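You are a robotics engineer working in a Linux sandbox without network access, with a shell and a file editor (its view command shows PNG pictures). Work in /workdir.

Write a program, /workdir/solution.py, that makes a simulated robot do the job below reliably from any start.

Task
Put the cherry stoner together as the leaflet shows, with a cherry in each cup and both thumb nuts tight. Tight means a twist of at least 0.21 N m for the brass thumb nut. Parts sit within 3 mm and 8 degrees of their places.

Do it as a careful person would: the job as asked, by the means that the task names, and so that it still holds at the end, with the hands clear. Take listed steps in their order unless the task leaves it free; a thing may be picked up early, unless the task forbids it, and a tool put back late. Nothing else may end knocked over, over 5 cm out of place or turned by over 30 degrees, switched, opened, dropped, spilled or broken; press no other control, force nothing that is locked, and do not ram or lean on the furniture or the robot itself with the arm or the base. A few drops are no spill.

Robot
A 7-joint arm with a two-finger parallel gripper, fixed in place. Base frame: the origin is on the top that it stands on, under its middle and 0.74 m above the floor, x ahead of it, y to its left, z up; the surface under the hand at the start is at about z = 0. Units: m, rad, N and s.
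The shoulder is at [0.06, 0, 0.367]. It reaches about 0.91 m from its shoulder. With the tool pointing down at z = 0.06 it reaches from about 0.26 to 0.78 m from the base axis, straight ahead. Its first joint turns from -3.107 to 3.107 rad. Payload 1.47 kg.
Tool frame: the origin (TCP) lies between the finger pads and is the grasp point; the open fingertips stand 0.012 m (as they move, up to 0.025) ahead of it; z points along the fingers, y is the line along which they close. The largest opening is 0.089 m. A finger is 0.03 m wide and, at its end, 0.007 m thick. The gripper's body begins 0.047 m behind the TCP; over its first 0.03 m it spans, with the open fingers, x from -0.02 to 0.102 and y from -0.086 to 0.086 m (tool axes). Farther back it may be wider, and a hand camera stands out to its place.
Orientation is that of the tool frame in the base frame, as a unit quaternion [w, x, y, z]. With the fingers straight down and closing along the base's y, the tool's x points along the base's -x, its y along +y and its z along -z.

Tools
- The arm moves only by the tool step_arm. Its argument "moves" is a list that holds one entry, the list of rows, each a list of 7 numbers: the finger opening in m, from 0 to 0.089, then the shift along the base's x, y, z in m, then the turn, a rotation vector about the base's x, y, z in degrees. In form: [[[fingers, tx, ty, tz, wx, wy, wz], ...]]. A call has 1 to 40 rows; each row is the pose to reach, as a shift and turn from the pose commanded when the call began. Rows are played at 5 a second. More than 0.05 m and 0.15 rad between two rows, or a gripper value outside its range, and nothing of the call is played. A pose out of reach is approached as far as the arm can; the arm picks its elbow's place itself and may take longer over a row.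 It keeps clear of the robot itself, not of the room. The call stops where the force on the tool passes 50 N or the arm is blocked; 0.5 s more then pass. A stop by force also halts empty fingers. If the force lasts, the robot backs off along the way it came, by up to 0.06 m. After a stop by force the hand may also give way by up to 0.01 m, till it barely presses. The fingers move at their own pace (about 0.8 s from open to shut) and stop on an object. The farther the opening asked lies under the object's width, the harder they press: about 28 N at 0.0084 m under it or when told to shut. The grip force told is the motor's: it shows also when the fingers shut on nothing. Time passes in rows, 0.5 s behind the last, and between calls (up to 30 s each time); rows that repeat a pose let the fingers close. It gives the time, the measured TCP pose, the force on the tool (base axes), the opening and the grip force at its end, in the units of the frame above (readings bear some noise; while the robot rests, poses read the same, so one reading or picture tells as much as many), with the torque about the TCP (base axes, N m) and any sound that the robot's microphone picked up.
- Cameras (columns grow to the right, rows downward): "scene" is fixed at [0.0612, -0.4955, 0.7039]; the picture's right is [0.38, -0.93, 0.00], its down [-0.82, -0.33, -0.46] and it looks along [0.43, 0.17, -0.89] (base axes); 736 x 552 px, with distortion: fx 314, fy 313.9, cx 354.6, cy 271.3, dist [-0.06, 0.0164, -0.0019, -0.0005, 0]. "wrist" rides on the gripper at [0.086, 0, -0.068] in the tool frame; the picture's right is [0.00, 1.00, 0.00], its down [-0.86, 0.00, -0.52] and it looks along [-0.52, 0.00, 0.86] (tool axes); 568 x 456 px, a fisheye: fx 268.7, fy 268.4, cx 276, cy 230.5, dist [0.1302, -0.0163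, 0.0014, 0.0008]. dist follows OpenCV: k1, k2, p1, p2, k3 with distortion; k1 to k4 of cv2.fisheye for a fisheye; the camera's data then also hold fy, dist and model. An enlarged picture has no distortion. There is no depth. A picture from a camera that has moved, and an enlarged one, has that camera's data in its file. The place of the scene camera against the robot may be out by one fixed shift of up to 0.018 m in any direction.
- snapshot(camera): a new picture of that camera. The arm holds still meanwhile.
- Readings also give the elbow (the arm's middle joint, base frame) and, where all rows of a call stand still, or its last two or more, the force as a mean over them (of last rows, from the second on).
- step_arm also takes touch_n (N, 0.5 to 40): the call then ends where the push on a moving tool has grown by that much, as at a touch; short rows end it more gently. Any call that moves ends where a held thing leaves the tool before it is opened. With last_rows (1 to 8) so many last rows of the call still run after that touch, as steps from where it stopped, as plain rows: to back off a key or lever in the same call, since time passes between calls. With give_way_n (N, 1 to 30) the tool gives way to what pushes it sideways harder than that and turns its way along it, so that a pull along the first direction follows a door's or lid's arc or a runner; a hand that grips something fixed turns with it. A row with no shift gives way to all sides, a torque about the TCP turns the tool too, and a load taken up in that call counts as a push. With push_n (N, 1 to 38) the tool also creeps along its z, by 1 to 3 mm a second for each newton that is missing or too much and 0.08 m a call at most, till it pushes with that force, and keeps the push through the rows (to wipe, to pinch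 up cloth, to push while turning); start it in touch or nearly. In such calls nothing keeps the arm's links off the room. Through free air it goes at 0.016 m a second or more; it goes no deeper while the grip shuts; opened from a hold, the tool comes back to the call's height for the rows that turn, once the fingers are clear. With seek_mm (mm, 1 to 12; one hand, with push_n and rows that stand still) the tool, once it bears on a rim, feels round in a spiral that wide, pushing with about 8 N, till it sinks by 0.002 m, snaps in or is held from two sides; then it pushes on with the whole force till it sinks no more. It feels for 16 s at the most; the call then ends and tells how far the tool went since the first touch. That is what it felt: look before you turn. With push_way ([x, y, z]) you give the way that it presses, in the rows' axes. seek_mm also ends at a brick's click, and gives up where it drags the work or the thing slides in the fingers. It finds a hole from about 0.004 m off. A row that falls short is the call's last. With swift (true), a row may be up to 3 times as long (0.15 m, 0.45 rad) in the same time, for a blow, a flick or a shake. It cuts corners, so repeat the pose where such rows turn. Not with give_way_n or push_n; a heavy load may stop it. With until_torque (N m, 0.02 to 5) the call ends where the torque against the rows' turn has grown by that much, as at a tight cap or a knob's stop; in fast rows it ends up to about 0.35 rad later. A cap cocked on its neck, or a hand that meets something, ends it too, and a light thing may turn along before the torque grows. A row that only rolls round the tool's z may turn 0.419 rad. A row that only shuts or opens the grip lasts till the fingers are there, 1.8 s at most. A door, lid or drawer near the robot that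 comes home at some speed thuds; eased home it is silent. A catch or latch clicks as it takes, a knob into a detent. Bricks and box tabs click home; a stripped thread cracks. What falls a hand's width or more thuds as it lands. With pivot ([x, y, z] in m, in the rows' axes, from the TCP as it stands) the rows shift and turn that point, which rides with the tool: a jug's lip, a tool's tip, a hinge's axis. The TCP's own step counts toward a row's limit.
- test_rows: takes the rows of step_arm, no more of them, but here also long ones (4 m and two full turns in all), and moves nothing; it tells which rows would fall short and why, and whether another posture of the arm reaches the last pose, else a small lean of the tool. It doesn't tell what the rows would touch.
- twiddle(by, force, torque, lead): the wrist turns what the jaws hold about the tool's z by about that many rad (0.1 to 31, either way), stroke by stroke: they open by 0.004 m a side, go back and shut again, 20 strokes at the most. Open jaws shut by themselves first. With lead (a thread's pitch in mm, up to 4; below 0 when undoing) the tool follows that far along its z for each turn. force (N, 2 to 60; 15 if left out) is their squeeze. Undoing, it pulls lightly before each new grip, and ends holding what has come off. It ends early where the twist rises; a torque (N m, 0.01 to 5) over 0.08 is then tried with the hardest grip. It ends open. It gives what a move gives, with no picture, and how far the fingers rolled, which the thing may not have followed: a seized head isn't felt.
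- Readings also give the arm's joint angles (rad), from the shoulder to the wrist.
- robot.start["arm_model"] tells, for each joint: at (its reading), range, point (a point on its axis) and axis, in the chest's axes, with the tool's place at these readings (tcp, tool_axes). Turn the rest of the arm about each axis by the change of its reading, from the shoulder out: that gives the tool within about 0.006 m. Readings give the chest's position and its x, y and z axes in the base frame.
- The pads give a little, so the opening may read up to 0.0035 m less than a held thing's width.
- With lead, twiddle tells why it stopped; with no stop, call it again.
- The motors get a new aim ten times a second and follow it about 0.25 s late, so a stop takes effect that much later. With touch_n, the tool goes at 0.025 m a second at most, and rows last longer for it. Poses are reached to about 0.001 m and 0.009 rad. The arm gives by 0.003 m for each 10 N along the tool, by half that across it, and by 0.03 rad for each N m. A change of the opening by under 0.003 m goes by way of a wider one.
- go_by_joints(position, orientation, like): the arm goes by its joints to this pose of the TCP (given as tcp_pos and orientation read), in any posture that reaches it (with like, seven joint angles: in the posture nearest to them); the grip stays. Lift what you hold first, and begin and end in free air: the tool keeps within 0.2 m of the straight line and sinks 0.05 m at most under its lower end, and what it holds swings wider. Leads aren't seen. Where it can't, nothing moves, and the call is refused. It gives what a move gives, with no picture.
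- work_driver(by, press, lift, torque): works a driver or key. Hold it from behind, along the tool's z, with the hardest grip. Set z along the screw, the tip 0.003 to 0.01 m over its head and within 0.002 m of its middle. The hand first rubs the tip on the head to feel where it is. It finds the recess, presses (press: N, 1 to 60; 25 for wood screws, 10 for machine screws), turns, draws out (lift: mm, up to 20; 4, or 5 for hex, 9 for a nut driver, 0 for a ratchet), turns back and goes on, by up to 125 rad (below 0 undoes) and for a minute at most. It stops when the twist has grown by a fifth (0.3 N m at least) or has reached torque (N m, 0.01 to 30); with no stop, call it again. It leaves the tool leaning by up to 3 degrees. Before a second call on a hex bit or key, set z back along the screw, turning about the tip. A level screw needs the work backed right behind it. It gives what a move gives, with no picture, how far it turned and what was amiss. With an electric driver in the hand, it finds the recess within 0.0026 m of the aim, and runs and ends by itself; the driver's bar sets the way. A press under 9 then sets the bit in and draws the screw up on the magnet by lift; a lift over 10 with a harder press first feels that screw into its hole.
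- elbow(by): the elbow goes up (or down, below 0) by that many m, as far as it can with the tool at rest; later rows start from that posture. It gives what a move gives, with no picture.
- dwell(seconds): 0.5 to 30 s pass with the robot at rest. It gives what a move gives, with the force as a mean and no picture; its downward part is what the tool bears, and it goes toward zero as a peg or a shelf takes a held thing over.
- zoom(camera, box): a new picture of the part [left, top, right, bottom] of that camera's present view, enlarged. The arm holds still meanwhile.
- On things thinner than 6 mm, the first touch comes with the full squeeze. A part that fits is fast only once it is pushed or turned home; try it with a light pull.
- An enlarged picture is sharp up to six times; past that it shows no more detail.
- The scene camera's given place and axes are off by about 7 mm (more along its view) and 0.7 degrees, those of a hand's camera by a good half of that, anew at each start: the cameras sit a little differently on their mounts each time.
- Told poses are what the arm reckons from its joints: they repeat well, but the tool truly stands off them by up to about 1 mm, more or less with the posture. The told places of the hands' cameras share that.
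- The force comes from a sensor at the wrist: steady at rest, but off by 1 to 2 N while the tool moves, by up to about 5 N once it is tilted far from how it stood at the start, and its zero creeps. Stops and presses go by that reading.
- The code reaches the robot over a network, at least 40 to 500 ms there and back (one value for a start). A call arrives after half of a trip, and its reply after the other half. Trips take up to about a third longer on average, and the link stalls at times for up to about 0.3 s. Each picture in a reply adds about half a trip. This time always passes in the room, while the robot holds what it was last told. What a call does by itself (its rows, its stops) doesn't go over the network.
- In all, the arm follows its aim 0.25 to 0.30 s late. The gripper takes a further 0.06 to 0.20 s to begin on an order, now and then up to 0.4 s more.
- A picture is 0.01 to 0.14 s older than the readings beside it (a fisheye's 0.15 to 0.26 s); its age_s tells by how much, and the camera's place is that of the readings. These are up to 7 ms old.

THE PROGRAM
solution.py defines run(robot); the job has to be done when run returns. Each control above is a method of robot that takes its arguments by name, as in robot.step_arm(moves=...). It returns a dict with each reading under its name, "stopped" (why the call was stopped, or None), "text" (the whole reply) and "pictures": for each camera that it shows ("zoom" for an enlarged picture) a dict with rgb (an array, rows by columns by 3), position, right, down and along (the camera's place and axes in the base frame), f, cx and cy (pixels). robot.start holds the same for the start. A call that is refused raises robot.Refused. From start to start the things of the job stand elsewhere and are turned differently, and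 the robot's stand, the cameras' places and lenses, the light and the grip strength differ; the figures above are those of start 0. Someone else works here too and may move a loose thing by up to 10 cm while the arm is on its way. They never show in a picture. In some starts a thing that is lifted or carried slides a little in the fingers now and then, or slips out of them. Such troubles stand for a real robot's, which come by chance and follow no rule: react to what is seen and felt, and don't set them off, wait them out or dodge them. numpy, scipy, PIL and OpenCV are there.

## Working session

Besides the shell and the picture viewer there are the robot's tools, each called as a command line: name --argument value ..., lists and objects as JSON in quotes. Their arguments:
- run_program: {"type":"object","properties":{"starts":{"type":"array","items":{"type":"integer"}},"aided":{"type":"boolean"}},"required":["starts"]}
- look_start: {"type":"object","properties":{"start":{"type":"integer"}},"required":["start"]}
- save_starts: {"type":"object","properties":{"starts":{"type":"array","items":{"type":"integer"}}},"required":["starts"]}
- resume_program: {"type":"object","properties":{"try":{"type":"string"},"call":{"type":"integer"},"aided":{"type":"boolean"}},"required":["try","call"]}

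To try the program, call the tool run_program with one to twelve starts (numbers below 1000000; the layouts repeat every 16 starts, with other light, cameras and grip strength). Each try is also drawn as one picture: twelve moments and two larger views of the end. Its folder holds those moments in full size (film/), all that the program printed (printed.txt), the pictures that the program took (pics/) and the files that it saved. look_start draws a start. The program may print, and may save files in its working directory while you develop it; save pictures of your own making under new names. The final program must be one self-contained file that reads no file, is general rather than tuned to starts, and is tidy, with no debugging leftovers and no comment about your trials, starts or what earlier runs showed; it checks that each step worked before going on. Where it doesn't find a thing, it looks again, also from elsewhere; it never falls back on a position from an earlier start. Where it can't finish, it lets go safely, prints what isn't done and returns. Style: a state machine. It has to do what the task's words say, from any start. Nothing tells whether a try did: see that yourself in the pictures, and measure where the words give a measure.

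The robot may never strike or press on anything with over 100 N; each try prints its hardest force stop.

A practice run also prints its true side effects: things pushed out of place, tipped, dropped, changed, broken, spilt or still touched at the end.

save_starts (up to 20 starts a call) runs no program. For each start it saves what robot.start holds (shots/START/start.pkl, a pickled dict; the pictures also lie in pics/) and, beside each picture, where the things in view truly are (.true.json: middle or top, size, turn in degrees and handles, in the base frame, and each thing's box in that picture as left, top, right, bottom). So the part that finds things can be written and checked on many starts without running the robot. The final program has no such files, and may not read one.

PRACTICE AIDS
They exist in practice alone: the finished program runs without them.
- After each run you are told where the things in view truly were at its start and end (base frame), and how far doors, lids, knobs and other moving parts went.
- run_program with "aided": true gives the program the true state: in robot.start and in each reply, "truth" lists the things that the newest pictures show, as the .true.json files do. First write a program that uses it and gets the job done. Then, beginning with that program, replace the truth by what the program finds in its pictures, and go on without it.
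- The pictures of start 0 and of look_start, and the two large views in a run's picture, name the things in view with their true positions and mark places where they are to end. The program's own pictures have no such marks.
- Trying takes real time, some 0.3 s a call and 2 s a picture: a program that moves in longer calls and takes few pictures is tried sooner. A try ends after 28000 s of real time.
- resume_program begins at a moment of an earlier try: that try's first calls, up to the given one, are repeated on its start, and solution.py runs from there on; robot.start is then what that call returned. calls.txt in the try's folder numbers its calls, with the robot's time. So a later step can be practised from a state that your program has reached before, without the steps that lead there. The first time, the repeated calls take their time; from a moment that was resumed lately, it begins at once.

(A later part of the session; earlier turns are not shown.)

```bash
cd /workdir && cat src/c_find.py src/d_arm.py
```

```text
# ---------------------------------------------------------------- finding things

COIL_PITCH = 4.2 * MM


def ramp(values, low, high):
    return np.clip((values - low) / (high - low), 0, 1).astype(np.float32)


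def tints(view):
    """Maps of how red, brass-coloured and pale the picture is against the table, and of its brightness."""
    if view.tints is None:
        r, g, b = np.moveaxis(view.image - np.float32(view.camera.table_colour), 2, 0)
        light = (r + g + b) / 3
        view.tints = {"red": ramp(r - g, 0.3, 0.6) * ramp(g - b, 0.6, 0.3),
                      "brass": ramp(g - b, 0.25, 1.25) * ramp(r - g, 0.6, 0.4) * ramp(light, -1.9, -1.3),
                      "pale": ramp(b - r + 0.2 * light, -0.15, 0.85), "cool": ramp(b - r, -0.1, 0.4),
                      "bright": b.copy()}
    return view.tints


class Chart:
    """A square grid over the table, on which the pictures are laid at a chosen height."""

    def __init__(self, views, middle, half, cell=2 * MM):
        self.views, self.cell, self.count = views, cell, int(2 * half / cell)
        self.middle, self.half, self.corner = middle, half, np.array(middle[:2]) - half

    def laid(self, view, tint, z):
        """One picture's tint at height z, and its weight."""
        grid = np.array([[self.cell, 0, self.corner[0]], [0, self.cell, self.corner[1]], [0, 0, z]])
        values = cv2.blur(tints(view)[tint], (view.span(self.cell, z),) * 2)
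        return cv2.split(cv2.warpPerspective(np.dstack([values, view.weight]), view.homography(grid), (self.count,) * 2,
                                             flags=cv2.INTER_LINEAR | cv2.WARP_INVERSE_MAP))

    def layer(self, tint, z):
        """The tint's mean over the pictures at height z, steep views counting most; NaN where none shows it."""
        total = weights = np.float32(0)
        for values, weight in (self.laid(view, tint, z) for view in self.views):
            total, weights = total + values * weight, weights + weight
        return total / np.where(weights > 0.01, weights, np.nan)

    def peaks(self, merit, z, yaws=None, most=30):
        """The highest peaks of a map of merits, as (merit, pose)."""
        merit, found = np.nan_to_num(merit), []
        while len(found) < most and merit.max() > 0.2:
            row, column = map(int, np.unravel_index(merit.argmax(), merit.shape))
            x, y = self.corner + np.array([column, row]) * self.cell
            found.append((float(merit[row, column]), flat(x, y, z, 0 if yaws is None else yaws[row, column])))
            cv2.circle(merit, (column, row), int(0.02 / self.cell), 0, -1)
        return found


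def oblongs(chart, tint, z, length, width, on, off, full, hollow=False):
    """Oblongs (half sizes in mm) whose strip at offset on outdoes the one at offset off in tint on all four sides."""
    layer, size, cells = chart.layer(tint, z * MM), (chart.count, chart.count), MM / chart.cell
    layer = np.dstack([np.nan_to_num(layer), np.float32(np.isfinite(layer))])
    best, best_yaw = np.zeros(size, np.float32), np.zeros(size)
    for degrees in range(0, 180, 5):
        spin = cv2.getRotationMatrix2D((chart.count / 2, chart.count / 2), degrees, 1)
        turned, sides = cv2.warpAffine(layer, spin, size), []
        for axis, half, run in ((0, width, length), (1, length, width)):
            strip = cv2.blur(turned, (int(1.7 * run * cells) | 1, 3)[::1 - 2 * axis])
            strip = strip[..., 0] / np.where(strip[..., 1] > 0.3, strip[..., 1], np.nan)
            for side in SIDES:
                near, far, within = (np.roll(strip, side * round((half + k) * cells), axis) for k in (on, off, -off))
                sides.append(np.nan_to_num(np.clip((near - (np.maximum(far, within) if hollow else far)) / full, -1, 1)))
        merit = cv2.warpAffine(0.7 * np.mean(sides, 0) + 0.3 * np.min(sides, 0), spin, size,
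                               flags=cv2.INTER_LINEAR | cv2.WARP_INVERSE_MAP)
        best_yaw[merit > best] = np.radians(degrees)
        best = np.maximum(best, merit)
    return chart.peaks(cv2.GaussianBlur(best, (0, 0), 1), 0, best_yaw)


def rounds(chart, tint, z, on, offs, full):
    """A map of how far a ring of radius on (mm) outdoes the rings of radii offs in tint, all the way round."""
    layer, sides = cv2.GaussianBlur(chart.layer(tint, z * MM), (3, 3), 0.6), []
    for angle in np.arange(12) * np.pi / 6:
        way = np.array([np.cos(angle), np.sin(angle)]) * MM / chart.cell
        near, *far = (cv2.warpAffine(layer, np.c_[np.eye(2), radius * way], layer.shape) for radius in (on, *offs))
        sides.append(np.nan_to_num(np.clip((near - np.mean(far, 0)) / full, -1, 1)))
    return cv2.GaussianBlur(0.7 * np.mean(sides, 0) + 0.3 * np.min(sides, 0), (3, 3), 0.7)


def ribs(chart):
    """Bars as long as a spring that are striped across like its coils."""
    yaws, cells = np.arange(12) * np.pi / 12, MM / chart.cell
    x, y = np.meshgrid(*[np.arange(-8, 9) * chart.cell] * 2)
    window = np.exp(-(x * x + y * y) / (2 * (3.2 * MM) ** 2))
    waves = [window / window.sum() * np.exp(2j * np.pi * (x * np.cos(yaw) + y * np.sin(yaw)) / COIL_PITCH)
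             for yaw in yaws]
    size = (chart.count // 2,) * 2
    total, weights = np.zeros((len(yaws), *size), np.float32), 0.01
    for values, weight in (chart.laid(view, "bright", 0.012) for view in chart.views):
        weight = cv2.resize(weight, size)
        left, top, width, height = cv2.boundingRect(np.uint8(weight > 0.05))
        if min(width, height) > 8:
            values, part = values[2 * top:2 * (top + height), 2 * left:2 * (left + width)], np.s_[top:top + height, left:left + width]
            power = np.array([cv2.magnitude(*(cv2.filter2D(values, -1, k) for k in (wave.real, wave.imag)))[::2, ::2]
                              for wave in waves])
            total[:, part[0], part[1]] += weight[part] * ramp(power - np.roll(power, 6, 0), 0, 0.02)
            weights = weights + weight
    merits = []
    for yaw, layer in zip(yaws, total / weights):
        way = np.array([np.cos(yaw), np.sin(yaw)]) * cells / 2
        along, beside = ([cv2.warpAffine(layer, np.c_[np.eye(2), k * way + j * way[::-1] * (-1, 1)], size)
                          for k in (-20, -10, 0, 10, 20) for j in offs] for offs in ((0,), (-17, 17)))
        beyond = sum(cv2.warpAffine(layer, np.c_[np.eye(2), k * way], size) for k in (-34, 34))
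        merits.append(0.7 * np.mean(along, 0) + 0.3 * np.min(along, 0) - np.mean(beside, 0) - 0.25 * beyond)
    return Chart([], chart.middle, chart.half, 2 * chart.cell).peaks(np.max(merits, 0), 0, yaws[np.argmax(merits, 0)])


def on_coils(frame, views, others):
    """A spring's frame moved along its axis to where the stripes of its coils are, and the share that is striped."""
    along, shifts = np.arange(-150, 151) * COIL_PITCH / 12, np.arange(-16, 17) * MM
    merit, seen, axis = 0, 1, frame[:3, 2]
    for view in views:
        ray = unit(view.eye - frame[:3, 3])
        points = frame[:3, 3] + along[:, None, None] * axis + np.array([[-4], [0], [4]]) * MM * unit(np.cross(axis, ray))
        light = sample(view.image, view.project(points)).mean(2)
        ripple = np.abs(light - ndimage.uniform_filter1d(light, 12, 0)).mean(1)
        half = 24.5 * MM + 6 * MM * abs(axis @ ray) / np.linalg.norm(np.cross(axis, ray))
        inside = (np.abs(along - shifts[:, None]) < half) * view.shows(points[:, 1] + 9 * MM * ray, others)
        merit = merit + inside @ (ramp(ndimage.uniform_filter1d(ripple, 6), 0.03, 0.13) - 0.5)
        seen = seen + inside.sum(1)
    best = np.argmax(merit - 20 * np.abs(shifts))
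    return frame @ pose((0, 0, shifts[best])), 0.5 + merit[best] / seen[best]


# tint, height, half length and width, offsets of the strips on and off the thing (mm), full contrast, hollow
OUTLINES = {"base": ("red", 10, 104, 57, -6, 8, 0.8), "head": ("red", 42, 100, 29, -6, 8, 0.8),
            "plate": ("pale", 6, 100, 49, -6, 8, 0.2), "tub": ("pale", 20, 64, 44, -4, 16, 0.18),
            "dish": ("pale", 9, 82, 57, -7, 8, 0.25), "guard": ("cool", 14, 63, 43, 0, 14, 0.25, True),
            "board": ("brass", 12, 50, 50, -6, 8, 0.2)}
LYING = pose((0, 0, 7.5 * MM), (0, np.pi / 2, 0))


def candidates(chart, kind):
    """Rough poses at which a thing of the kind may lie, as (merit, pose), the likeliest first."""
    if kind in OUTLINES:
        return oblongs(chart, *OUTLINES[kind])
    if kind == "cherry":
        found = [peak for z in (14, 63) for peak in chart.peaks(rounds(chart, "red", z, 6, [17], 0.8), z * MM)]
    elif kind == "nut":
        found = [peak for z in (8, 66, 135) for peak in chart.peaks(rounds(chart, "brass", z + 8, 9.5, [20], 0.6), z * MM)]
    else:
        fine = Chart(chart.views, chart.middle, chart.half, MM)
        found = [(merit, frame @ LYING) for merit, frame in ribs(fine)]
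        for z in (25, 36):
            found += fine.peaks(rounds(fine, "bright", z + 24, 6.5, [3, 10], 0.35), z * MM)
    return sorted(found, key=lambda entry: -entry[0])


def stereo_points(left, right):
    """Points in the base frame, from two pictures that were taken side by side."""
    if (right.eye - left.eye) @ left.frame[:3, 0] < 0:
        left, right = right, left
    across, baseline = unit(right.eye - left.eye), np.linalg.norm(right.eye - left.eye)
    ahead = unit(left.rays(left.size[None] / 2)[0])
    down = unit(np.cross(ahead, across))
    f, width, height, shifts = 0.85 * left.f, 640, 560, 128
    to_ray = np.c_[across, down, np.cross(across, down)] @ np.array([[1, 0, -width / 2], [0, 1, -height / 2], [0, 0, f]]) / f
    images, shown = [], []
    for view in (left, right):
        warp = functools.partial(cv2.warpPerspective, M=view.homography(to_ray + np.outer(view.eye, (0, 0, 1))),
                                 dsize=(width, height), flags=cv2.INTER_LINEAR | cv2.WARP_INVERSE_MAP)
        image = warp(np.uint8(np.clip((view.image - view.camera.table_colour) * 90 + 150, 0, 255)))
        images.append(cv2.copyMakeBorder(image, 0, 0, shifts, 0, cv2.BORDER_CONSTANT))
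        shown.append(cv2.erode(warp(np.uint8(view.weight > 0)), np.ones((9, 9))) > 0)
    matcher = cv2.StereoSGBM_create(0, shifts, 5, P1=600, P2=3600, disp12MaxDiff=1, preFilterCap=31, uniquenessRatio=12,
                                    speckleWindowSize=120, speckleRange=1, mode=cv2.STEREO_SGBM_MODE_HH)
    disparity = matcher.compute(*images)[:, shifts:] / 16
    rows, columns = np.nonzero(shown[0] & (disparity > 4))
    disparity = disparity[rows, columns]
    good = shown[1][rows, np.maximum(columns - disparity.astype(int), 0)]
    return left.eye + (np.c_[columns, rows, np.ones(len(rows))] @ to_ray.T * (f * baseline / disparity)[:, None])[good]


# ---------------------------------------------------------------- the arm

THREAD_PITCH_MM = 1.25


class Setback(Exception):
    """A step did not work out."""


def pointing_down(yaw):
    """Tool axes with the fingers straight down and the camera towards yaw."""
    return np.array([[np.cos(yaw), np.sin(yaw), 0], [np.sin(yaw), -np.cos(yaw), 0], [0, 0, -1]])


def tool_at(position, yaw, pitch=0.0):
    """A tool pose; a positive pitch swings the fingers towards the camera's side."""
    return pose(position, pointing_down(yaw)) @ pose(turn=(0, pitch, 0))


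def bearing_of(point):
    return float(np.arctan2(point[1] - SHOULDER[1], point[0] - SHOULDER[0]))


def around(radius, bearing, z):
    return np.array([SHOULDER[0] + radius * np.cos(bearing), SHOULDER[1] + radius * np.sin(bearing), z])


def polar(tool):
    """A tool pose as the arm sees it: radius, bearing, height, and the hand's roll and swing at that bearing."""
    bearing = bearing_of(tool[:3, 3])
    axes = flat(0, 0, 0, -bearing)[:3, :3] @ tool[:3, :3]
    swing = turn_between(-UP, axes[:, 2])
    roll = yaw_of(pose(turn=-swing)[:3, :3] @ axes)
    return np.array([np.hypot(*(tool[:3, 3] - SHOULDER)[:2]), bearing, tool[2, 3], roll, *swing[:2]])


def from_polar(values):
    radius, bearing, z, roll, *swing = values
    axes = flat(0, 0, 0, bearing) @ pose(turn=(*swing, 0))
    return pose(around(radius, bearing, z), axes[:3, :3] @ pointing_down(roll))


def steps_between(a, b, stride, twist):
    return int(max(1, np.ceil(distance(a, b) / stride), np.ceil(np.linalg.norm(turn_of(b @ inverse(a))) / twist)))


def line(a, b, stride=0.04):
    """Poses along the straight line from a (left out) to b."""
    count, turn = steps_between(a, b, stride, 0.13), turn_of(b @ inverse(a))
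    return [nudged(a, np.r_[b[:3, 3] - a[:3, 3], turn] * k / count) for k in range(1, count + 1)]


def arc(a, b, stride=0.04):
    """Poses from a (left out) to b that swing round the shoulder and keep the wrist's roll within its range."""
    start, change = polar(a), polar(b) - polar(a)
    length = np.linalg.norm([change[0], change[1] * max(start[0], start[0] + change[0]), change[2]])
    turn = abs(change[1] + change[3]) + np.hypot(*change[4:]) + abs(change[1]) * np.hypot(*start[4:])
    count = int(max(1, np.ceil(length / stride), np.ceil(turn / 0.13)))
    return [from_polar(start + change * k / count) for k in range(1, count + 1)]


def strain(tool):
    """How awkward a tool pose is for the arm; infinite where it is surely out of reach."""
    axis = tool[:3, 2]
    flange = tool[:3, 3] - 0.247 * axis - SHOULDER
    inward = -unit(flange * (1, 1, 0))
    stretch = np.linalg.norm(flange + 0.076 * unit(np.cross(np.cross(inward, UP), axis)))
    roll = abs(polar(tool)[3])
    if not 0.1 < stretch < 0.65 or roll > 2.85:
        return np.inf
    return 30 * max(stretch - 0.6, 0) + 10 * max(0.16 - stretch, 0) + 0.1 * roll + 1.5 * max(roll - 2.1, 0)


class Arm:
    """The robot's controls in terms of tool poses."""

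    def __init__(self, robot):
        self.robot, self.camera, self.opening = robot, Camera(robot.start), 0.089
        self.note(robot.start)

    def note(self, reply):
        w, x, y, z = reply["orientation"]
        self.tool = pose(reply["tcp_pos"], Rotation.from_quat([x, y, z, w]).as_matrix())
        self.gap, self.squeeze, self.joints = reply["finger_gap"], reply["gripper_force"], reply["joint angles"]
        self.stopped, self.reply = reply["stopped"], reply
        return reply

    @property
    def holds(self):
        return self.squeeze > 0.6 and self.gap > 1.2 * MM

    def rows(self, path):
        return [[[float(v) for v in (self.opening, *(goal[:3, 3] - self.tool[:3, 3]),
                                     *np.degrees(turn_of(goal @ inverse(self.tool))))] for goal in path]]

    def follow(self, path, **options):
        """Plays a path of tool poses; tells whether it was played to its end."""
        path = list(path)
        while path:
            path[:1] = line(self.tool, path[0], 0.048)
            count = 1
            while count < min(len(path), 40) and np.linalg.norm(turn_of(path[count] @ inverse(self.tool))) < 3:
                count += 1
            self.note(self.robot.step_arm(moves=self.rows(path[:count]), **options))
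            if self.stopped:
                return False
            path = path[count:]
        return True

    def travel(self, path):
        if not self.follow(path):
            raise Setback(f"a move was stopped: {self.stopped}")

    def steady_at(self, goal):
        """Goes to a pose close by and takes up the slack of the joints."""
        for _ in range(4):
            if distance(self.tool, goal) < 0.45 * MM and np.linalg.norm(turn_of(goal @ inverse(self.tool))) < 0.006:
                return
            self.travel(line(self.tool, goal, 0.015))

    def feel_to(self, goal, force):
        """Goes straight to a pose, gently and slower at the end; tells whether it got there without a touch."""
        path = [self.tool] + line(self.tool, goal, 4 * MM)
        return self.follow(path[1:-2] + line(path[-3:][0], goal, 2 * MM), touch_n=force)

    def seek(self, force):
        """Presses down and feels round for the way in."""
        self.note(self.robot.step_arm(moves=self.rows([self.tool] * 3), push_n=force, seek_mm=3.5, push_way=[0, 0, -1]))

    def set_fingers(self, opening):
        self.opening = opening
        self.note(self.robot.step_arm(moves=self.rows([self.tool] * 3)))

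    def can_follow(self, path):
        """Asks the robot whether it would reach a path."""
        picks = np.unique(np.linspace(0, len(path) - 1, 40).astype(int))
        try:
            return "would fall short" not in self.robot.test_rows(moves=self.rows([path[k] for k in picks]))["text"]
        except self.robot.Refused:
            return False

    def straighten(self):
        """Brings a drifted elbow back over the arm; for an empty hand in free air."""
        if abs(self.joints[2]) > 0.35:
            _, bearing, _, roll, *_ = polar(self.tool)
            x, y, z, w = Rotation.from_matrix(self.tool[:3, :3]).as_quat()
            like = [bearing, self.joints[1], 0, self.joints[3], 0, self.joints[5], -roll]
            try:
                self.note(self.robot.go_by_joints(position=self.tool[:3, 3].tolist(), like=list(map(float, like)),
                                                  orientation=[float(w), float(x), float(y), float(z)]))
            except self.robot.Refused:
                pass

    def picture(self, box):
        self.note(self.robot.dwell(seconds=0.5))
        reply = self.robot.zoom(camera="wrist", box=[int(v) for v in box])
        view = View(reply["pictures"]["zoom"], self.camera, self.tool[:3, 3], self.gap)
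        DEBUG.picture(view, reply, self)  #D
        return view

    def picture_of(self, points, margin, halves=(70, 205)):
        """An enlarged picture of the points and of margin around them; halves bounds its half width in pixels."""
        local = apply(inverse(self.camera.frame(self.tool)), points)
        pixels = np.clip(self.camera.fisheye(local), (40, 0), (520, 340))
        half = np.ptp(pixels, axis=0).max() / 2 + margin * self.camera.lens["f"] / np.linalg.norm(local, axis=1).mean()
        middle, half = (pixels.min(0) + pixels.max(0)) / 2, np.clip(half, *halves)
        return self.picture(np.clip(np.r_[middle - half, middle + half], 0, (568, 456, 568, 456)))

    def close_up(self, points):
        """A picture of what is at or between the fingers."""
        return self.picture_of(points, 0.006, (105, 160))

    def twiddle(self, by, torque):
        """Turns the nut in the fingers; tells how far they rolled and whether the nut then stood fast."""
        self.note(self.robot.twiddle(by=by, force=20, torque=torque, lead=THREAD_PITCH_MM * float(np.sign(by))))
        return abs(self.reply.get("fingers rolled") or 0), "torque" in (self.stopped or "")
```

```bash
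cd /workdir && cat src/e_scene.py src/f_plan.py
```

```text
# ---------------------------------------------------------------- what is where

PARTS = {"plate": 1, "head": 1, "guard": 1, "cherry": 6, "tub": 1, "nut": 2, "spring": 2}
LEAST_SHARE = {"base": 0.4, "plate": 0.52, "head": 0.55, "tub": 0.55, "guard": 0.6, "cherry": 0.33, "nut": 0.38,
               "spring": 0.38, "board": 0.72, "dish": 0.55}
REST_HEIGHT = {"cherry": 10 * MM, "nut": 7.5 * MM, "spring": 24.9 * MM}
VOXEL = 8 * MM


def aimed(target, yaw, slant, reach):
    """A tool pose whose camera looks at the target from reach away, slanting towards yaw."""
    tool = tool_at((0, 0, 0), yaw, slant + 0.2)
    eye = target - reach * np.array([np.sin(slant) * np.cos(yaw), np.sin(slant) * np.sin(yaw), -np.cos(slant)])
    return pose(eye - apply(tool, Camera.PLACE)) @ tool


def overlooking(target, reach, sideways, turn=0.0):
    """A comfortable tool pose for a look at the target from above."""
    radius = np.hypot(*(target - SHOULDER)[:2])
    slant = np.arcsin(np.clip((radius - np.clip(radius + 0.03, 0.33, 1.0 - reach)) / reach, -0.7, 0.7))
    shift = sideways * np.cross(unit((target - SHOULDER) * (1, 1, 0)), UP)
    return pose(shift) @ aimed(target, bearing_of(target) + turn, slant, reach)


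def is_lying(thing):
    return thing.kind == "spring" and abs(thing.frame[2, 2]) < 0.7


def at_rest(thing, others):
    """The frame at which the thing rests level on what lies under its middle."""
    rest, yaw, floor = flat(0, 0, REST_HEIGHT.get(thing.kind, 0)), yaw_of(thing.frame), 0.0
    if is_lying(thing):
        rest, yaw = LYING, np.arctan2(thing.frame[1, 2], thing.frame[0, 2])
    for other in others:
        spot = apply(inverse(other.frame), thing.position)[:2]
        for low, high in other.shape.boxes:
            top = other.position[2] + high[2]
            if np.all((low[:2] < spot) & (spot < high[:2])) and top < max(13 * MM, thing.position[2] - rest[2, 3] + 7 * MM):
                floor = max(floor, top)
    return flat(*thing.position[:2], floor, yaw) @ rest


def spread_of(thing, slack, level):
    """How far a thing's six coordinates may be off; a level thing keeps its height and lean."""
    size = np.linalg.norm(np.ptp(thing.shape.bounds, axis=0)) / 2
    lean = 0 if level or thing.kind == "cherry" else 0.2 if thing.kind == "nut" else 0.4 * slack / size
    spin = slack / size if thing.kind in OUTLINES or is_lying(thing) else 0
    return np.array([slack, slack, 0 if level else slack, lean, lean, spin])


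def best_fit(thing, starts, views, others, slack, level):
    """Fits the thing from each of the frames; returns the largest share of edges that fit, and its frame."""
    fits = []
    for start in starts:
        trial = Thing(thing.kind, start)
        search_edges(trial, views, spread_of(trial, slack, level), others, rounds=6)
        fits.append((fit_edges(trial, views, spread_of(trial, slack, level), others), trial.frame))
    return max(fits, key=lambda fit: fit[0])


def settle(thing, views, others, slack):
    """Fits a thing that lies about slack from its frame, at rest unless it clearly is not; returns the share."""
    share, frame = best_fit(thing, [at_rest(thing, others)], views, others, slack, True)
    if thing.kind in PARTS and share < 0.85:
        free_share, free = best_fit(thing, [thing.frame, frame], views, others, slack, False)
        tipped = abs(free[:3, 2] @ frame[:3, 2]) < (0.98 if thing.kind in REST_HEIGHT else 0.999)
        if free_share > share + 0.08 and (tipped or abs(free[2, 3] - frame[2, 3]) > 4.5 * MM):
            share, frame = free_share, free
    thing.frame = frame
    return share


class Scene:
    """The things on the table, as far as the camera has seen them."""

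    def __init__(self, arm):
        self.arm, self.base = arm, None
        self.fixed, self.loose, self.placed = [Thing("stand", np.eye(4))], [], []
        self.surface, self.clutter = np.zeros((0, 3)), np.zeros((0, 3))

    def others(self, thing, within=0.3):
        return [other for other in self.fixed + self.loose + self.placed
                if other is not thing and distance(other.frame, thing.frame) < within]

    def missing(self, kind):
        return PARTS.get(kind, 1) - sum(thing.kind == kind for thing in self.fixed + self.loose + self.placed)

    def floor_at(self, points):
        """The height of what the camera saw lowest near each point; infinite where it saw nothing."""
        nearby = cKDTree(self.surface[:, :2]).query_ball_point(np.asarray(points)[:, :2], 0.025)
        return np.array([np.percentile(self.surface[near, 2], 20) if len(near) > 6 else np.inf for near in nearby])

    def map_surface(self, pairs):
        """Keeps the small cubes in which the stereo pairs found a surface."""
        cubes = [np.round(self.surface / VOXEL).astype(int)]
        for pair in pairs:
            points = stereo_points(*pair)
            points = points[(np.abs(points[:, 2] - 0.15) < 0.17) & (np.linalg.norm(points[:, :2], axis=1) < 1.1)]
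            keys, counts = np.unique(np.round(points / VOXEL + 200).astype(int) @ (400 ** 2, 400, 1), return_counts=True)
            cubes.append(np.transpose(np.unravel_index(keys[counts >= 12], (400,) * 3)) - 200)
        self.surface = np.unique(np.vstack(cubes), axis=0) * VOXEL
        self.clutter = self.surface[self.surface[:, 2] > 0.02]

    def tidy_clutter(self):
        """Drops from the clutter what the known things explain, and stray specks."""
        points = self.clutter[np.hypot(*(self.clutter - SHOULDER)[:, :2].T) > 0.13]
        known = np.vstack([thing.cloud for thing in self.fixed + self.loose + self.placed])
        points = points[cKDTree(known * (1, 1, 0.6)).query(points * (1, 1, 0.6))[0] > 0.018]
        if len(points):
            cells = np.round((points - points.min(0)) / VOXEL).astype(int)
            grid = np.zeros(cells.max(0) + 1, bool)
            grid[tuple(cells.T)] = True
            labels = ndimage.label(grid, np.ones((3, 3, 3)))[0][tuple(cells.T)]
            points = points[np.bincount(labels)[labels] >= 25]
        self.clutter = points

    def on_posts(self, thing):
        """Whether a post goes through the thing."""
        holes = {"plate": (POST_X * MM, 0, 0), "head": (POST_X * MM, 0, 0.037), "spring": (0, 0, 0), "nut": (0, 0, 0)}
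        if thing.kind not in holes or abs(thing.frame[2, 2]) < 0.9:
            return False
        x, y, z = apply(inverse(self.base.frame) @ thing.frame, holes[thing.kind])
        return np.hypot(abs(x) - POST_X * MM, y) < 5 * MM and z - REST_HEIGHT.get(thing.kind, 0) < (POST_TOP - 2) * MM

    def fits_in(self, thing):
        """Whether a thing could be there: on a post, or resting on the table or on another thing and inside none."""
        cloud, others = thing.cloud, self.others(thing)
        gap = min([cloud[:, 2].min() + 4 * MM] + [other.gap_to(cloud) for other in others if other.kind != "stand"])
        rests = -3 * MM < gap < 9 * MM or self.on_posts(thing)
        return rests and all(distance(other.frame, thing.frame) > 8 * MM for other in others if other.kind != "base")

    def is_open(self, thing):
        """Whether the thing's rough place is neither taken nor under the clutter."""
        foot = thing.position[None] + 2 * MM * UP
        if thing.kind in OUTLINES:
            return self.floor_at(foot)[0] < 0.06 and all(other.gap_to(foot) > 0 for other in self.others(thing))
        return self.floor_at(foot)[0] < (0.022 if distance(thing.frame, self.base.frame) > 0.17 else 0.2)

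    def identify(self, chart, kinds):
        """Looks on the chart for the missing things of these kinds."""
        for kind in kinds:
            found = []
            for merit, frame in candidates(chart, kind) if self.missing(kind) else ():
                thing = Thing(kind, frame)
                if merit < 0.33 or sum(score > merit + 0.75 for score, _ in found) >= self.missing(kind):
                    break
                views = [view for view in chart.views if view.shows(thing.position[None])[0]]
                if views and self.is_open(thing) and all(distance(frame, other.frame) > 0.015 for _, other in found):
                    views.sort(key=lambda view: unit(thing.position - view.eye)[2])
                    share = settle(thing, views[:6], self.others(thing), 3 * MM)
                    DEBUG.log('  cand', kind, merit, share, thing.position, lean_of(thing.frame), self.fits_in(thing))  #D
                    if share >= LEAST_SHARE[kind] and self.fits_in(thing):
                        found.append((merit + share, thing))
            for _, thing in sorted(found, key=lambda entry: -entry[0]):
                if self.missing(kind) and self.fits_in(thing):
                    (self.loose if kind in PARTS else self.fixed).append(thing)
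                    DEBUG.log('found', kind, thing.position, DEBUG.error(thing))  #D

    def survey(self, wide):
        """Takes stereo pairs over the work area and looks for whatever is missing."""
        arm, views, ahead = self.arm, [], bearing_of(self.base.position)
        inner, outer = ((0.45, -0.1, -0.65, -1.2), (-1.15, -0.72, -0.3, 0.07, 0.44))
        if wide:
            inner, outer = (1.1, 0.7, 0.2, -0.4, -0.95, -1.5, -1.9), (-1.5, -0.95, -0.5, -0.1, 0.27, 0.65, 1.0)
        for radius, slant, turns, way in ((0.29, -0.08, inner, 1), (0.64, 0.21, outer, -1)):
            for turn in turns:
                near = 0.1 * (way < 0 and turn < -0.6)
                station = aimed(around(radius - near, ahead + turn, 0), ahead + turn, slant, 0.49)
                for side in SIDES:
                    self.move_to(station @ pose((0, side * way * 0.025, 0)))
                    views.append(arm.picture((126, 0, 426, 300)))
        if not len(self.surface):
            arm.camera.table_colour = np.median(np.concatenate([view.image[::4, ::4].reshape(-1, 3) for view in views]), 0)
        self.map_surface(zip(views[::2], views[1::2]))
        self.identify(Chart(views, around(0.22, ahead, 0), 0.66), ("dish", "board", *PARTS))
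        self.tidy_clutter()

    def search_near(self, place):
        """Looks from several sides round a place for the missing things."""
        views, place = [], place * (1, 1, 0)
        for sideways in (-0.11, 0.11):
            for outward in (-0.06, 0.06)[::int(np.sign(sideways))]:
                target = place + outward * unit((place - SHOULDER) * (1, 1, 0))
                self.move_to(overlooking(target, 0.38, sideways))
                views.append(self.arm.picture_of(place[None], 0.19))
        for things in (self.fixed, self.loose):
            things[:] = [thing for thing in things if thing.kind in ("stand", "base")
                         or np.linalg.norm((thing.position - place)[:2]) > 0.15 or self.refit(thing, views)]
        self.identify(Chart(views, place, 0.25), ("dish", "board", *PARTS))
        self.tidy_clutter()

    def refit(self, thing, views):
        """Measures a known thing anew; tells whether the pictures show it."""
        trials = [Thing(thing.kind, thing.frame)]
        shares = [settle(trials[0], views, self.others(thing), 2.5 * MM)]
        if thing.kind in OUTLINES and shares[0] < 0.75:
            trials += [Thing(thing.kind, frame) for _, frame in candidates(Chart(views, thing.position, 0.17), thing.kind)[:2]]
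            shares += [settle(trial, views, self.others(thing), 3 * MM) - 0.05 for trial in trials[1:]]
        if max(shares) >= LEAST_SHARE[thing.kind]:
            thing.frame = trials[np.argmax(shares)].frame
        DEBUG.log('  fit', thing.kind, np.array(shares), thing.position, DEBUG.error(thing))  #D
        return max(shares) >= LEAST_SHARE[thing.kind]

    def sits(self, thing, goal, views):
        """Whether the pictures show the part seated at goal; if they show it otherwise, its frame is set to that."""
        others, starts = self.others(Thing(thing.kind, goal)), [goal, raised(goal, 6 * MM)]
        others = [other for other in others if other is not thing]
        if thing.kind in OUTLINES:
            length, width, _ = thing.shape.bounds[1]
            tips = [(side * 3.4 * MM / width, 0, 0) for side in SIDES] + [(0, side * 3.4 * MM / length, 0) for side in SIDES]
            starts += [goal @ pose((0, 0, 3.4 * MM), tip) for tip in tips]
        seated = best_fit(thing, [goal], views, others, MM, True)
        free = best_fit(thing, starts, views, others, 1.5 * MM, False)
        if max(seated[0], free[0]) < 0.68 and thing.kind in OUTLINES:
            starts = [start @ flat(x * 5 * MM, y * 5 * MM) for start in starts for x in SIDES for y in SIDES]
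            free = best_fit(thing, [free[1]] + starts, views, others, 3 * MM, False)
        share, frame = free if free[0] > seated[0] + 0.1 else seated
        shift, lean = frame[:3, 3] - goal[:3, 3], np.arccos(min(1, abs(frame[2, 2])))
        rise = abs(shift[2]) + (lean * thing.shape.bounds[1, 1] if thing.kind in OUTLINES else 0)
        if thing.kind == "cherry":
            right = np.hypot(*shift[:2]) < 4 * MM and rise < 6 * MM
        else:
            right = np.hypot(*shift[:2]) < 2.6 * MM and rise < 3.2 * MM and lean < (0.06 if thing.kind in OUTLINES else 0.2)
        shown = share >= 0.8 * LEAST_SHARE[thing.kind]
        thing.frame = frame if shown else goal
        DEBUG.log('  sits', thing.kind, shown and right, 'seated', seated[0], 'free', free[0], (free[1] - goal)[:3, 3] * 1000, np.degrees(lean_of(free[1])), DEBUG.error(thing))  #D
        return shown and right

    def look_at(self, points):
        """Two close pictures of some points, from either side."""
        views, middle = [], (points.min(0) + points.max(0)) / 2
        stations = [overlooking(middle * (1, 1, 0.6), 0.33, sideways) for sideways in (-0.1, 0.1)]
        for station in sorted(stations, key=lambda station: distance(station, self.arm.tool)):
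            self.move_to(station)
            views.append(self.arm.picture_of(points, 0.025))
        return views

    def move_to(self, goal, held=None):
        """Takes the hand, and what it holds, to a free pose."""
        for leg in Room(self, held).route(self.arm.tool, goal, self.arm.opening):
            self.arm.travel(leg)


# ---------------------------------------------------------------- grips and paths

# finger openings (mm): on the way in, as read when holding, asked for to hold, on letting go
FINGERS = {"tub": (24, 2.7, 0, 12), "guard": (24, 2.7, 0, 7.5), "plate": (32, 23, 0, 32), "head": (74, 58, 30, 70),
           "nut": (42, 30, 18, 40), "spring": (28, 15, 9, 24), "cherry": (31, 22, 20.3, 30)}
PAD = 15.5 * MM
TOUCHING = 0.8 * MM
SQUARE_GRIP = ("nut", "tub", "guard")


def fingers(kind):
    return np.array(FINGERS[kind]) * MM


class Held:
    """A thing in the hand, with its pose in the tool frame and the tracing of its edges."""

    def __init__(self, thing, hold, tracing=None):
        self.thing, self.hold, self.tracing, self.slides = thing, hold, tracing, 0

    @property
    def upright(self):
        """The pose in the tool frame by which the thing is put down; a cherry has no up of its own."""
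        return pose(self.hold[:3, 3], (np.pi, 0, 0)) if self.thing.kind == "cherry" else self.hold


def grips(thing):
    """Tool poses that hold the thing, each with a cost."""
    frame, all_round = thing.frame, np.arange(24) * np.pi / 12
    if thing.kind in ("tub", "guard"):
        z, sinks = (30, (16,)) if thing.kind == "tub" else (23, (10,))
        spots = [((x, 42.7 * side, z), (0, np.pi), abs(x) / 20) for x in (-41, -22, 0, 22, 41) for side in SIDES]
        spots += [((62.7 * side, y, z), (np.pi / 2, -np.pi / 2), 0.8 + abs(y) / 20) for y in (-21, 0, 21) for side in SIDES]
        pitches = (0, 12, -12, 24, -24, 36, -36, 48)
    elif thing.kind == "plate":
        spots, sinks, pitches = [((0, 0, 10), (np.pi / 2, -np.pi / 2), 0)], (3,), (0,)
    elif thing.kind == "head":
        spots, sinks, pitches = [((0, 0, 40), (0, np.pi), 0)], (12, 7), (0, 12, -12, 24, -24)
    elif is_lying(thing):
        frame = flat(*thing.position, np.arctan2(frame[1, 2], frame[0, 2]))
        spots = [((x, 0, 0), (0, np.pi), 0.3 * (x == 0)) for x in (-13, 0, 13)]
        sinks, pitches = (5.5,), (0, 20, -20, 45, 55)
    else:
        z, sinks = {"spring": (15, (11,)), "nut": (2.5, (7.5, 4.5)), "cherry": (0, (7, 4.5))}[thing.kind]
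        up = UP if thing.kind == "cherry" else frame[:3, 2] * np.sign(frame[2, 2])
        heading = np.arctan2(up[1], up[0]) if up[2] < 0.995 else bearing_of(thing.position)
        frame = pose(thing.position, turn_between(UP, up)) @ flat(0, 0, 0, heading)
        spots, pitches = [((0, 0, z), all_round, 0)], (0, 15, -15, 25, -25, 35, -35)
    ahead = tip_ahead(fingers(thing.kind)[1])
    for (spot, yaws, cost), pitch, sink in itertools.product(spots, np.radians(pitches), np.array(sinks) * MM):
        inset = min(PAD, sink / (2 * abs(np.sin(pitch)) + 1e-9))
        depth = (sink - inset * abs(np.sin(pitch))) / np.cos(pitch)
        for yaw in yaws:
            tool = tool_at(np.array(spot) * MM, yaw, pitch) @ pose((np.sign(pitch) * (PAD - inset), 0, depth - ahead))
            yield frame @ tool, cost + 2 * abs(pitch) + 150 * (max(sinks) * MM - sink)


def placings(held, frame):
    """(frame, tool pose) pairs that put the held thing at a frame, in every way that its symmetry allows."""
    kind, back = held.thing.kind, inverse(held.upright)
    yaws = (0, np.pi) if kind in OUTLINES else np.arange(24) * np.pi / 12
    frames = [frame @ flat(0, 0, 0, yaw) @ pose(turn=(flip, 0, 0))
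              for yaw in yaws for flip in ((0, np.pi) if kind == "spring" else (0,))]
    return [(frame, frame @ back) for frame in frames if (frame @ back)[2, 2] < -0.6]


def backed(tool, length):
    return tool @ pose((0, 0, -length))


class Room:
    """The obstacles for the hand and what it holds."""

    def __init__(self, scene, held=None, without=()):
        self.scene, self.held = scene, held
        things = scene.fixed + scene.loose + scene.placed
        self.known = np.vstack([thing.cloud for thing in things if thing not in without and not (held and thing is held.thing)])

    def _near(self, shape, frames, most):
        """The least gap between a shape at these frames and the obstacles; clutter counts as a little larger."""
        corners = np.array([apply(frame, list(itertools.product(*shape.bounds.T))) for frame in frames])
        floor = min(apply(frame, shape.cloud)[:, 2].min() for frame in frames)
        low, high = corners.min((0, 1)) - most, corners.max((0, 1)) + most
        gap = most if floor > 0.5 * MM else floor - 0.5 * MM
        for points, swell in ((self.known, 0), (self.scene.clutter, VOXEL)):
            points = points[np.all((points > low - swell) & (points < high + swell), 1)]
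            points = points[points[:, 2] > floor - max(swell, TOUCHING, 0.5 * (most - 0.008))]
            for frame in frames if len(points) else ():
                gap = min(gap, shape.gap_to(apply(inverse(frame), points), most + swell) - swell)
                if gap < -4 * MM:
                    return gap
        return gap

    def hand_gap(self, path, opening, most=0.008):
        return self._near(hand_shape(opening), path, most)

    def load_gap(self, path, most=0.008):
        return self._near(self.held.thing.shape, [tool @ self.held.hold for tool in path], most) if self.held else most

    def route(self, start, goal, opening):
        """Legs between two free poses: up, round the shoulder and down, no higher than is needed."""
        for height in np.arange(min(start[2, 3], goal[2, 3]), 0.42, 0.015):
            over_start, over_goal = (raised(tool, max(0, height - tool[2, 3])) for tool in (start, goal))
            across = [over_start] + arc(over_start, over_goal, 0.015)
            if self.hand_gap(across, opening, 0.03) > 0.014 and self.load_gap(across, 0.03) > 0.016:
                break
        stride = 0.025 if self.held else 0.04
        legs = [(line, start, over_start), (arc, over_start, over_goal), (line, over_goal, goal)]
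        return [way(a, b, stride) for way, a, b in legs if not np.allclose(a, b)]

    def way_out(self, tool, opening):
        """Poses that take the hand and its load clear of what stands round them."""
        sideways = [reach * np.array([np.cos(k * np.pi / 6), np.sin(k * np.pi / 6), 0])
                    for reach in (0.025, 0.05, 0.08) for k in range(12)]
        ways = [[raised(tool, 0.05)], [backed(tool, 0.07)]]
        ways += [[raised(tool, 0.003), pose(shift) @ raised(tool, 0.003), pose(shift) @ raised(tool, 0.05)] for shift in sideways]
        least = [min(gap, 2 * MM) - 1.2 * MM for gap in (self.hand_gap([tool], opening), self.load_gap([tool]))]
        for way in ways:
            path = [step for a, b in zip([tool] + way, way) for step in line(a, b, 0.006)]
            path += line(way[-1], raised(way[-1], 0.04), 0.01)
            if self.hand_gap(path, opening) >= least[0] and self.load_gap(path) >= least[1]:
                return way
        return ways[0]

    def approach_cost(self, tool, opening, back=None):
        """The cost of coming to a pose, along the fingers or straight down, from the free space above."""
        start = backed(tool, back) if back else tool
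        gap = self.hand_gap([tool], opening)
        if gap > TOUCHING:
            gap = min(gap, self.hand_gap(line(tool, start, 0.02) + line(start, raised(start, 0.1), 0.025), opening))
        return np.inf if gap <= TOUCHING else ((0.008 - gap) / 0.005) ** 2

    def ranked(self, options, cost_of, most):
        """The cheapest few of (least cost, option) pairs, as (cost, option); dearer ones are not worked out."""
        best = []
        for least, option in sorted((entry for entry in options if np.isfinite(entry[0])), key=lambda entry: entry[0]):
            if len(best) >= most and least >= best[most - 1][0]:
                break
            cost = least + cost_of(option)
            if np.isfinite(cost):
                best = sorted(best + [(cost, option)], key=lambda entry: entry[0])
        return best[:most]

    def best_placings(self, held, frames, most):
        """The best frames, among these and their symmetric twins, for putting the held thing down, with their costs."""
        opening, back = fingers(held.thing.kind)[3], inverse(held.upright)
        options = [(strain(tool) + 2 * (1 + tool[2, 2]), twin) for frame in frames for twin, tool in placings(held, frame)]
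        return self.ranked(options, lambda twin: self.approach_cost(twin @ back, opening), most)

    def best_grips(self, thing, frame=None, most=12):
        """The best tool poses for picking the thing up; with a frame, only those that can also put it there."""
        known = {}

        def onward(tool):
            hold = inverse(tool) @ thing.frame
            if frame is None or thing.kind == "cherry":
                return 0
            if thing.kind in SQUARE_GRIP and (hold[2, 2] > -0.997 or lean_of(thing.frame) > 0.15):
                return np.inf
            key = tuple(np.round(np.r_[hold[:3, 3] * 100, hold[:3, 2]], 2) + 0.0) + (thing.kind in OUTLINES and round(hold[0, 0]),)
            if key not in known:
                known[key] = min([cost for cost, _ in self.best_placings(Held(thing, hold), [frame], 1)] + [np.inf])
            return known[key]

        def cost_of(tool):
            cost = onward(tool)
            if cost == np.inf or self.hand_gap([tool], fingers(thing.kind)[1]) <= TOUCHING:
                return np.inf
            return cost + self.approach_cost(tool, fingers(thing.kind)[0], 0.06)

        return [tool for _, tool in self.ranked([(cost + strain(tool), tool) for tool, cost in grips(thing)], cost_of, most)]

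    def free_spots(self, thing):
        """Frames, the best first, at which the thing can rest on open table away from the base."""
        scene, ahead = self.scene, bearing_of(self.scene.base.position)
        obstacles, clutter = cKDTree(np.vstack([self.known, scene.clutter])[:, :2]), cKDTree(scene.clutter[:, :2])
        rest = LYING if is_lying(thing) else flat(0, 0, REST_HEIGHT.get(thing.kind, 0))
        low, high = np.sort(apply(rest, thing.shape.bounds), 0)
        footprint = np.array([(x, y, 0) for x in np.linspace(low[0], high[0], 7) for y in np.linspace(low[1], high[1], 3)])
        options = []
        for radius, turn, yaw in itertools.product(np.arange(0.3, 0.63, 0.03), np.arange(-1.4, 1.3, 0.06), (0, np.pi / 2)):
            frame = flat(*around(radius, ahead + turn, 0), yaw_of(scene.base.frame) + yaw)
            room = obstacles.query(apply(frame, footprint)[:, :2], distance_upper_bound=0.1)[0].min()
            if room > 0.025:
                cramped = 8 * max(0.1 - room, 0) + 4 * max(0.25 - clutter.query(frame[:2, 3])[0], 0)
                options.append((distance(frame, thing.frame) + cramped, frame))
        for _, frame in sorted(options, key=lambda entry: entry[0]):
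            surround = apply(frame, footprint + 0.045 * np.sign(footprint.round(3)))
            if scene.base.gap_to(surround) > 0.01 and np.all(scene.floor_at(surround) < 0.03):
                yield frame @ rest
```

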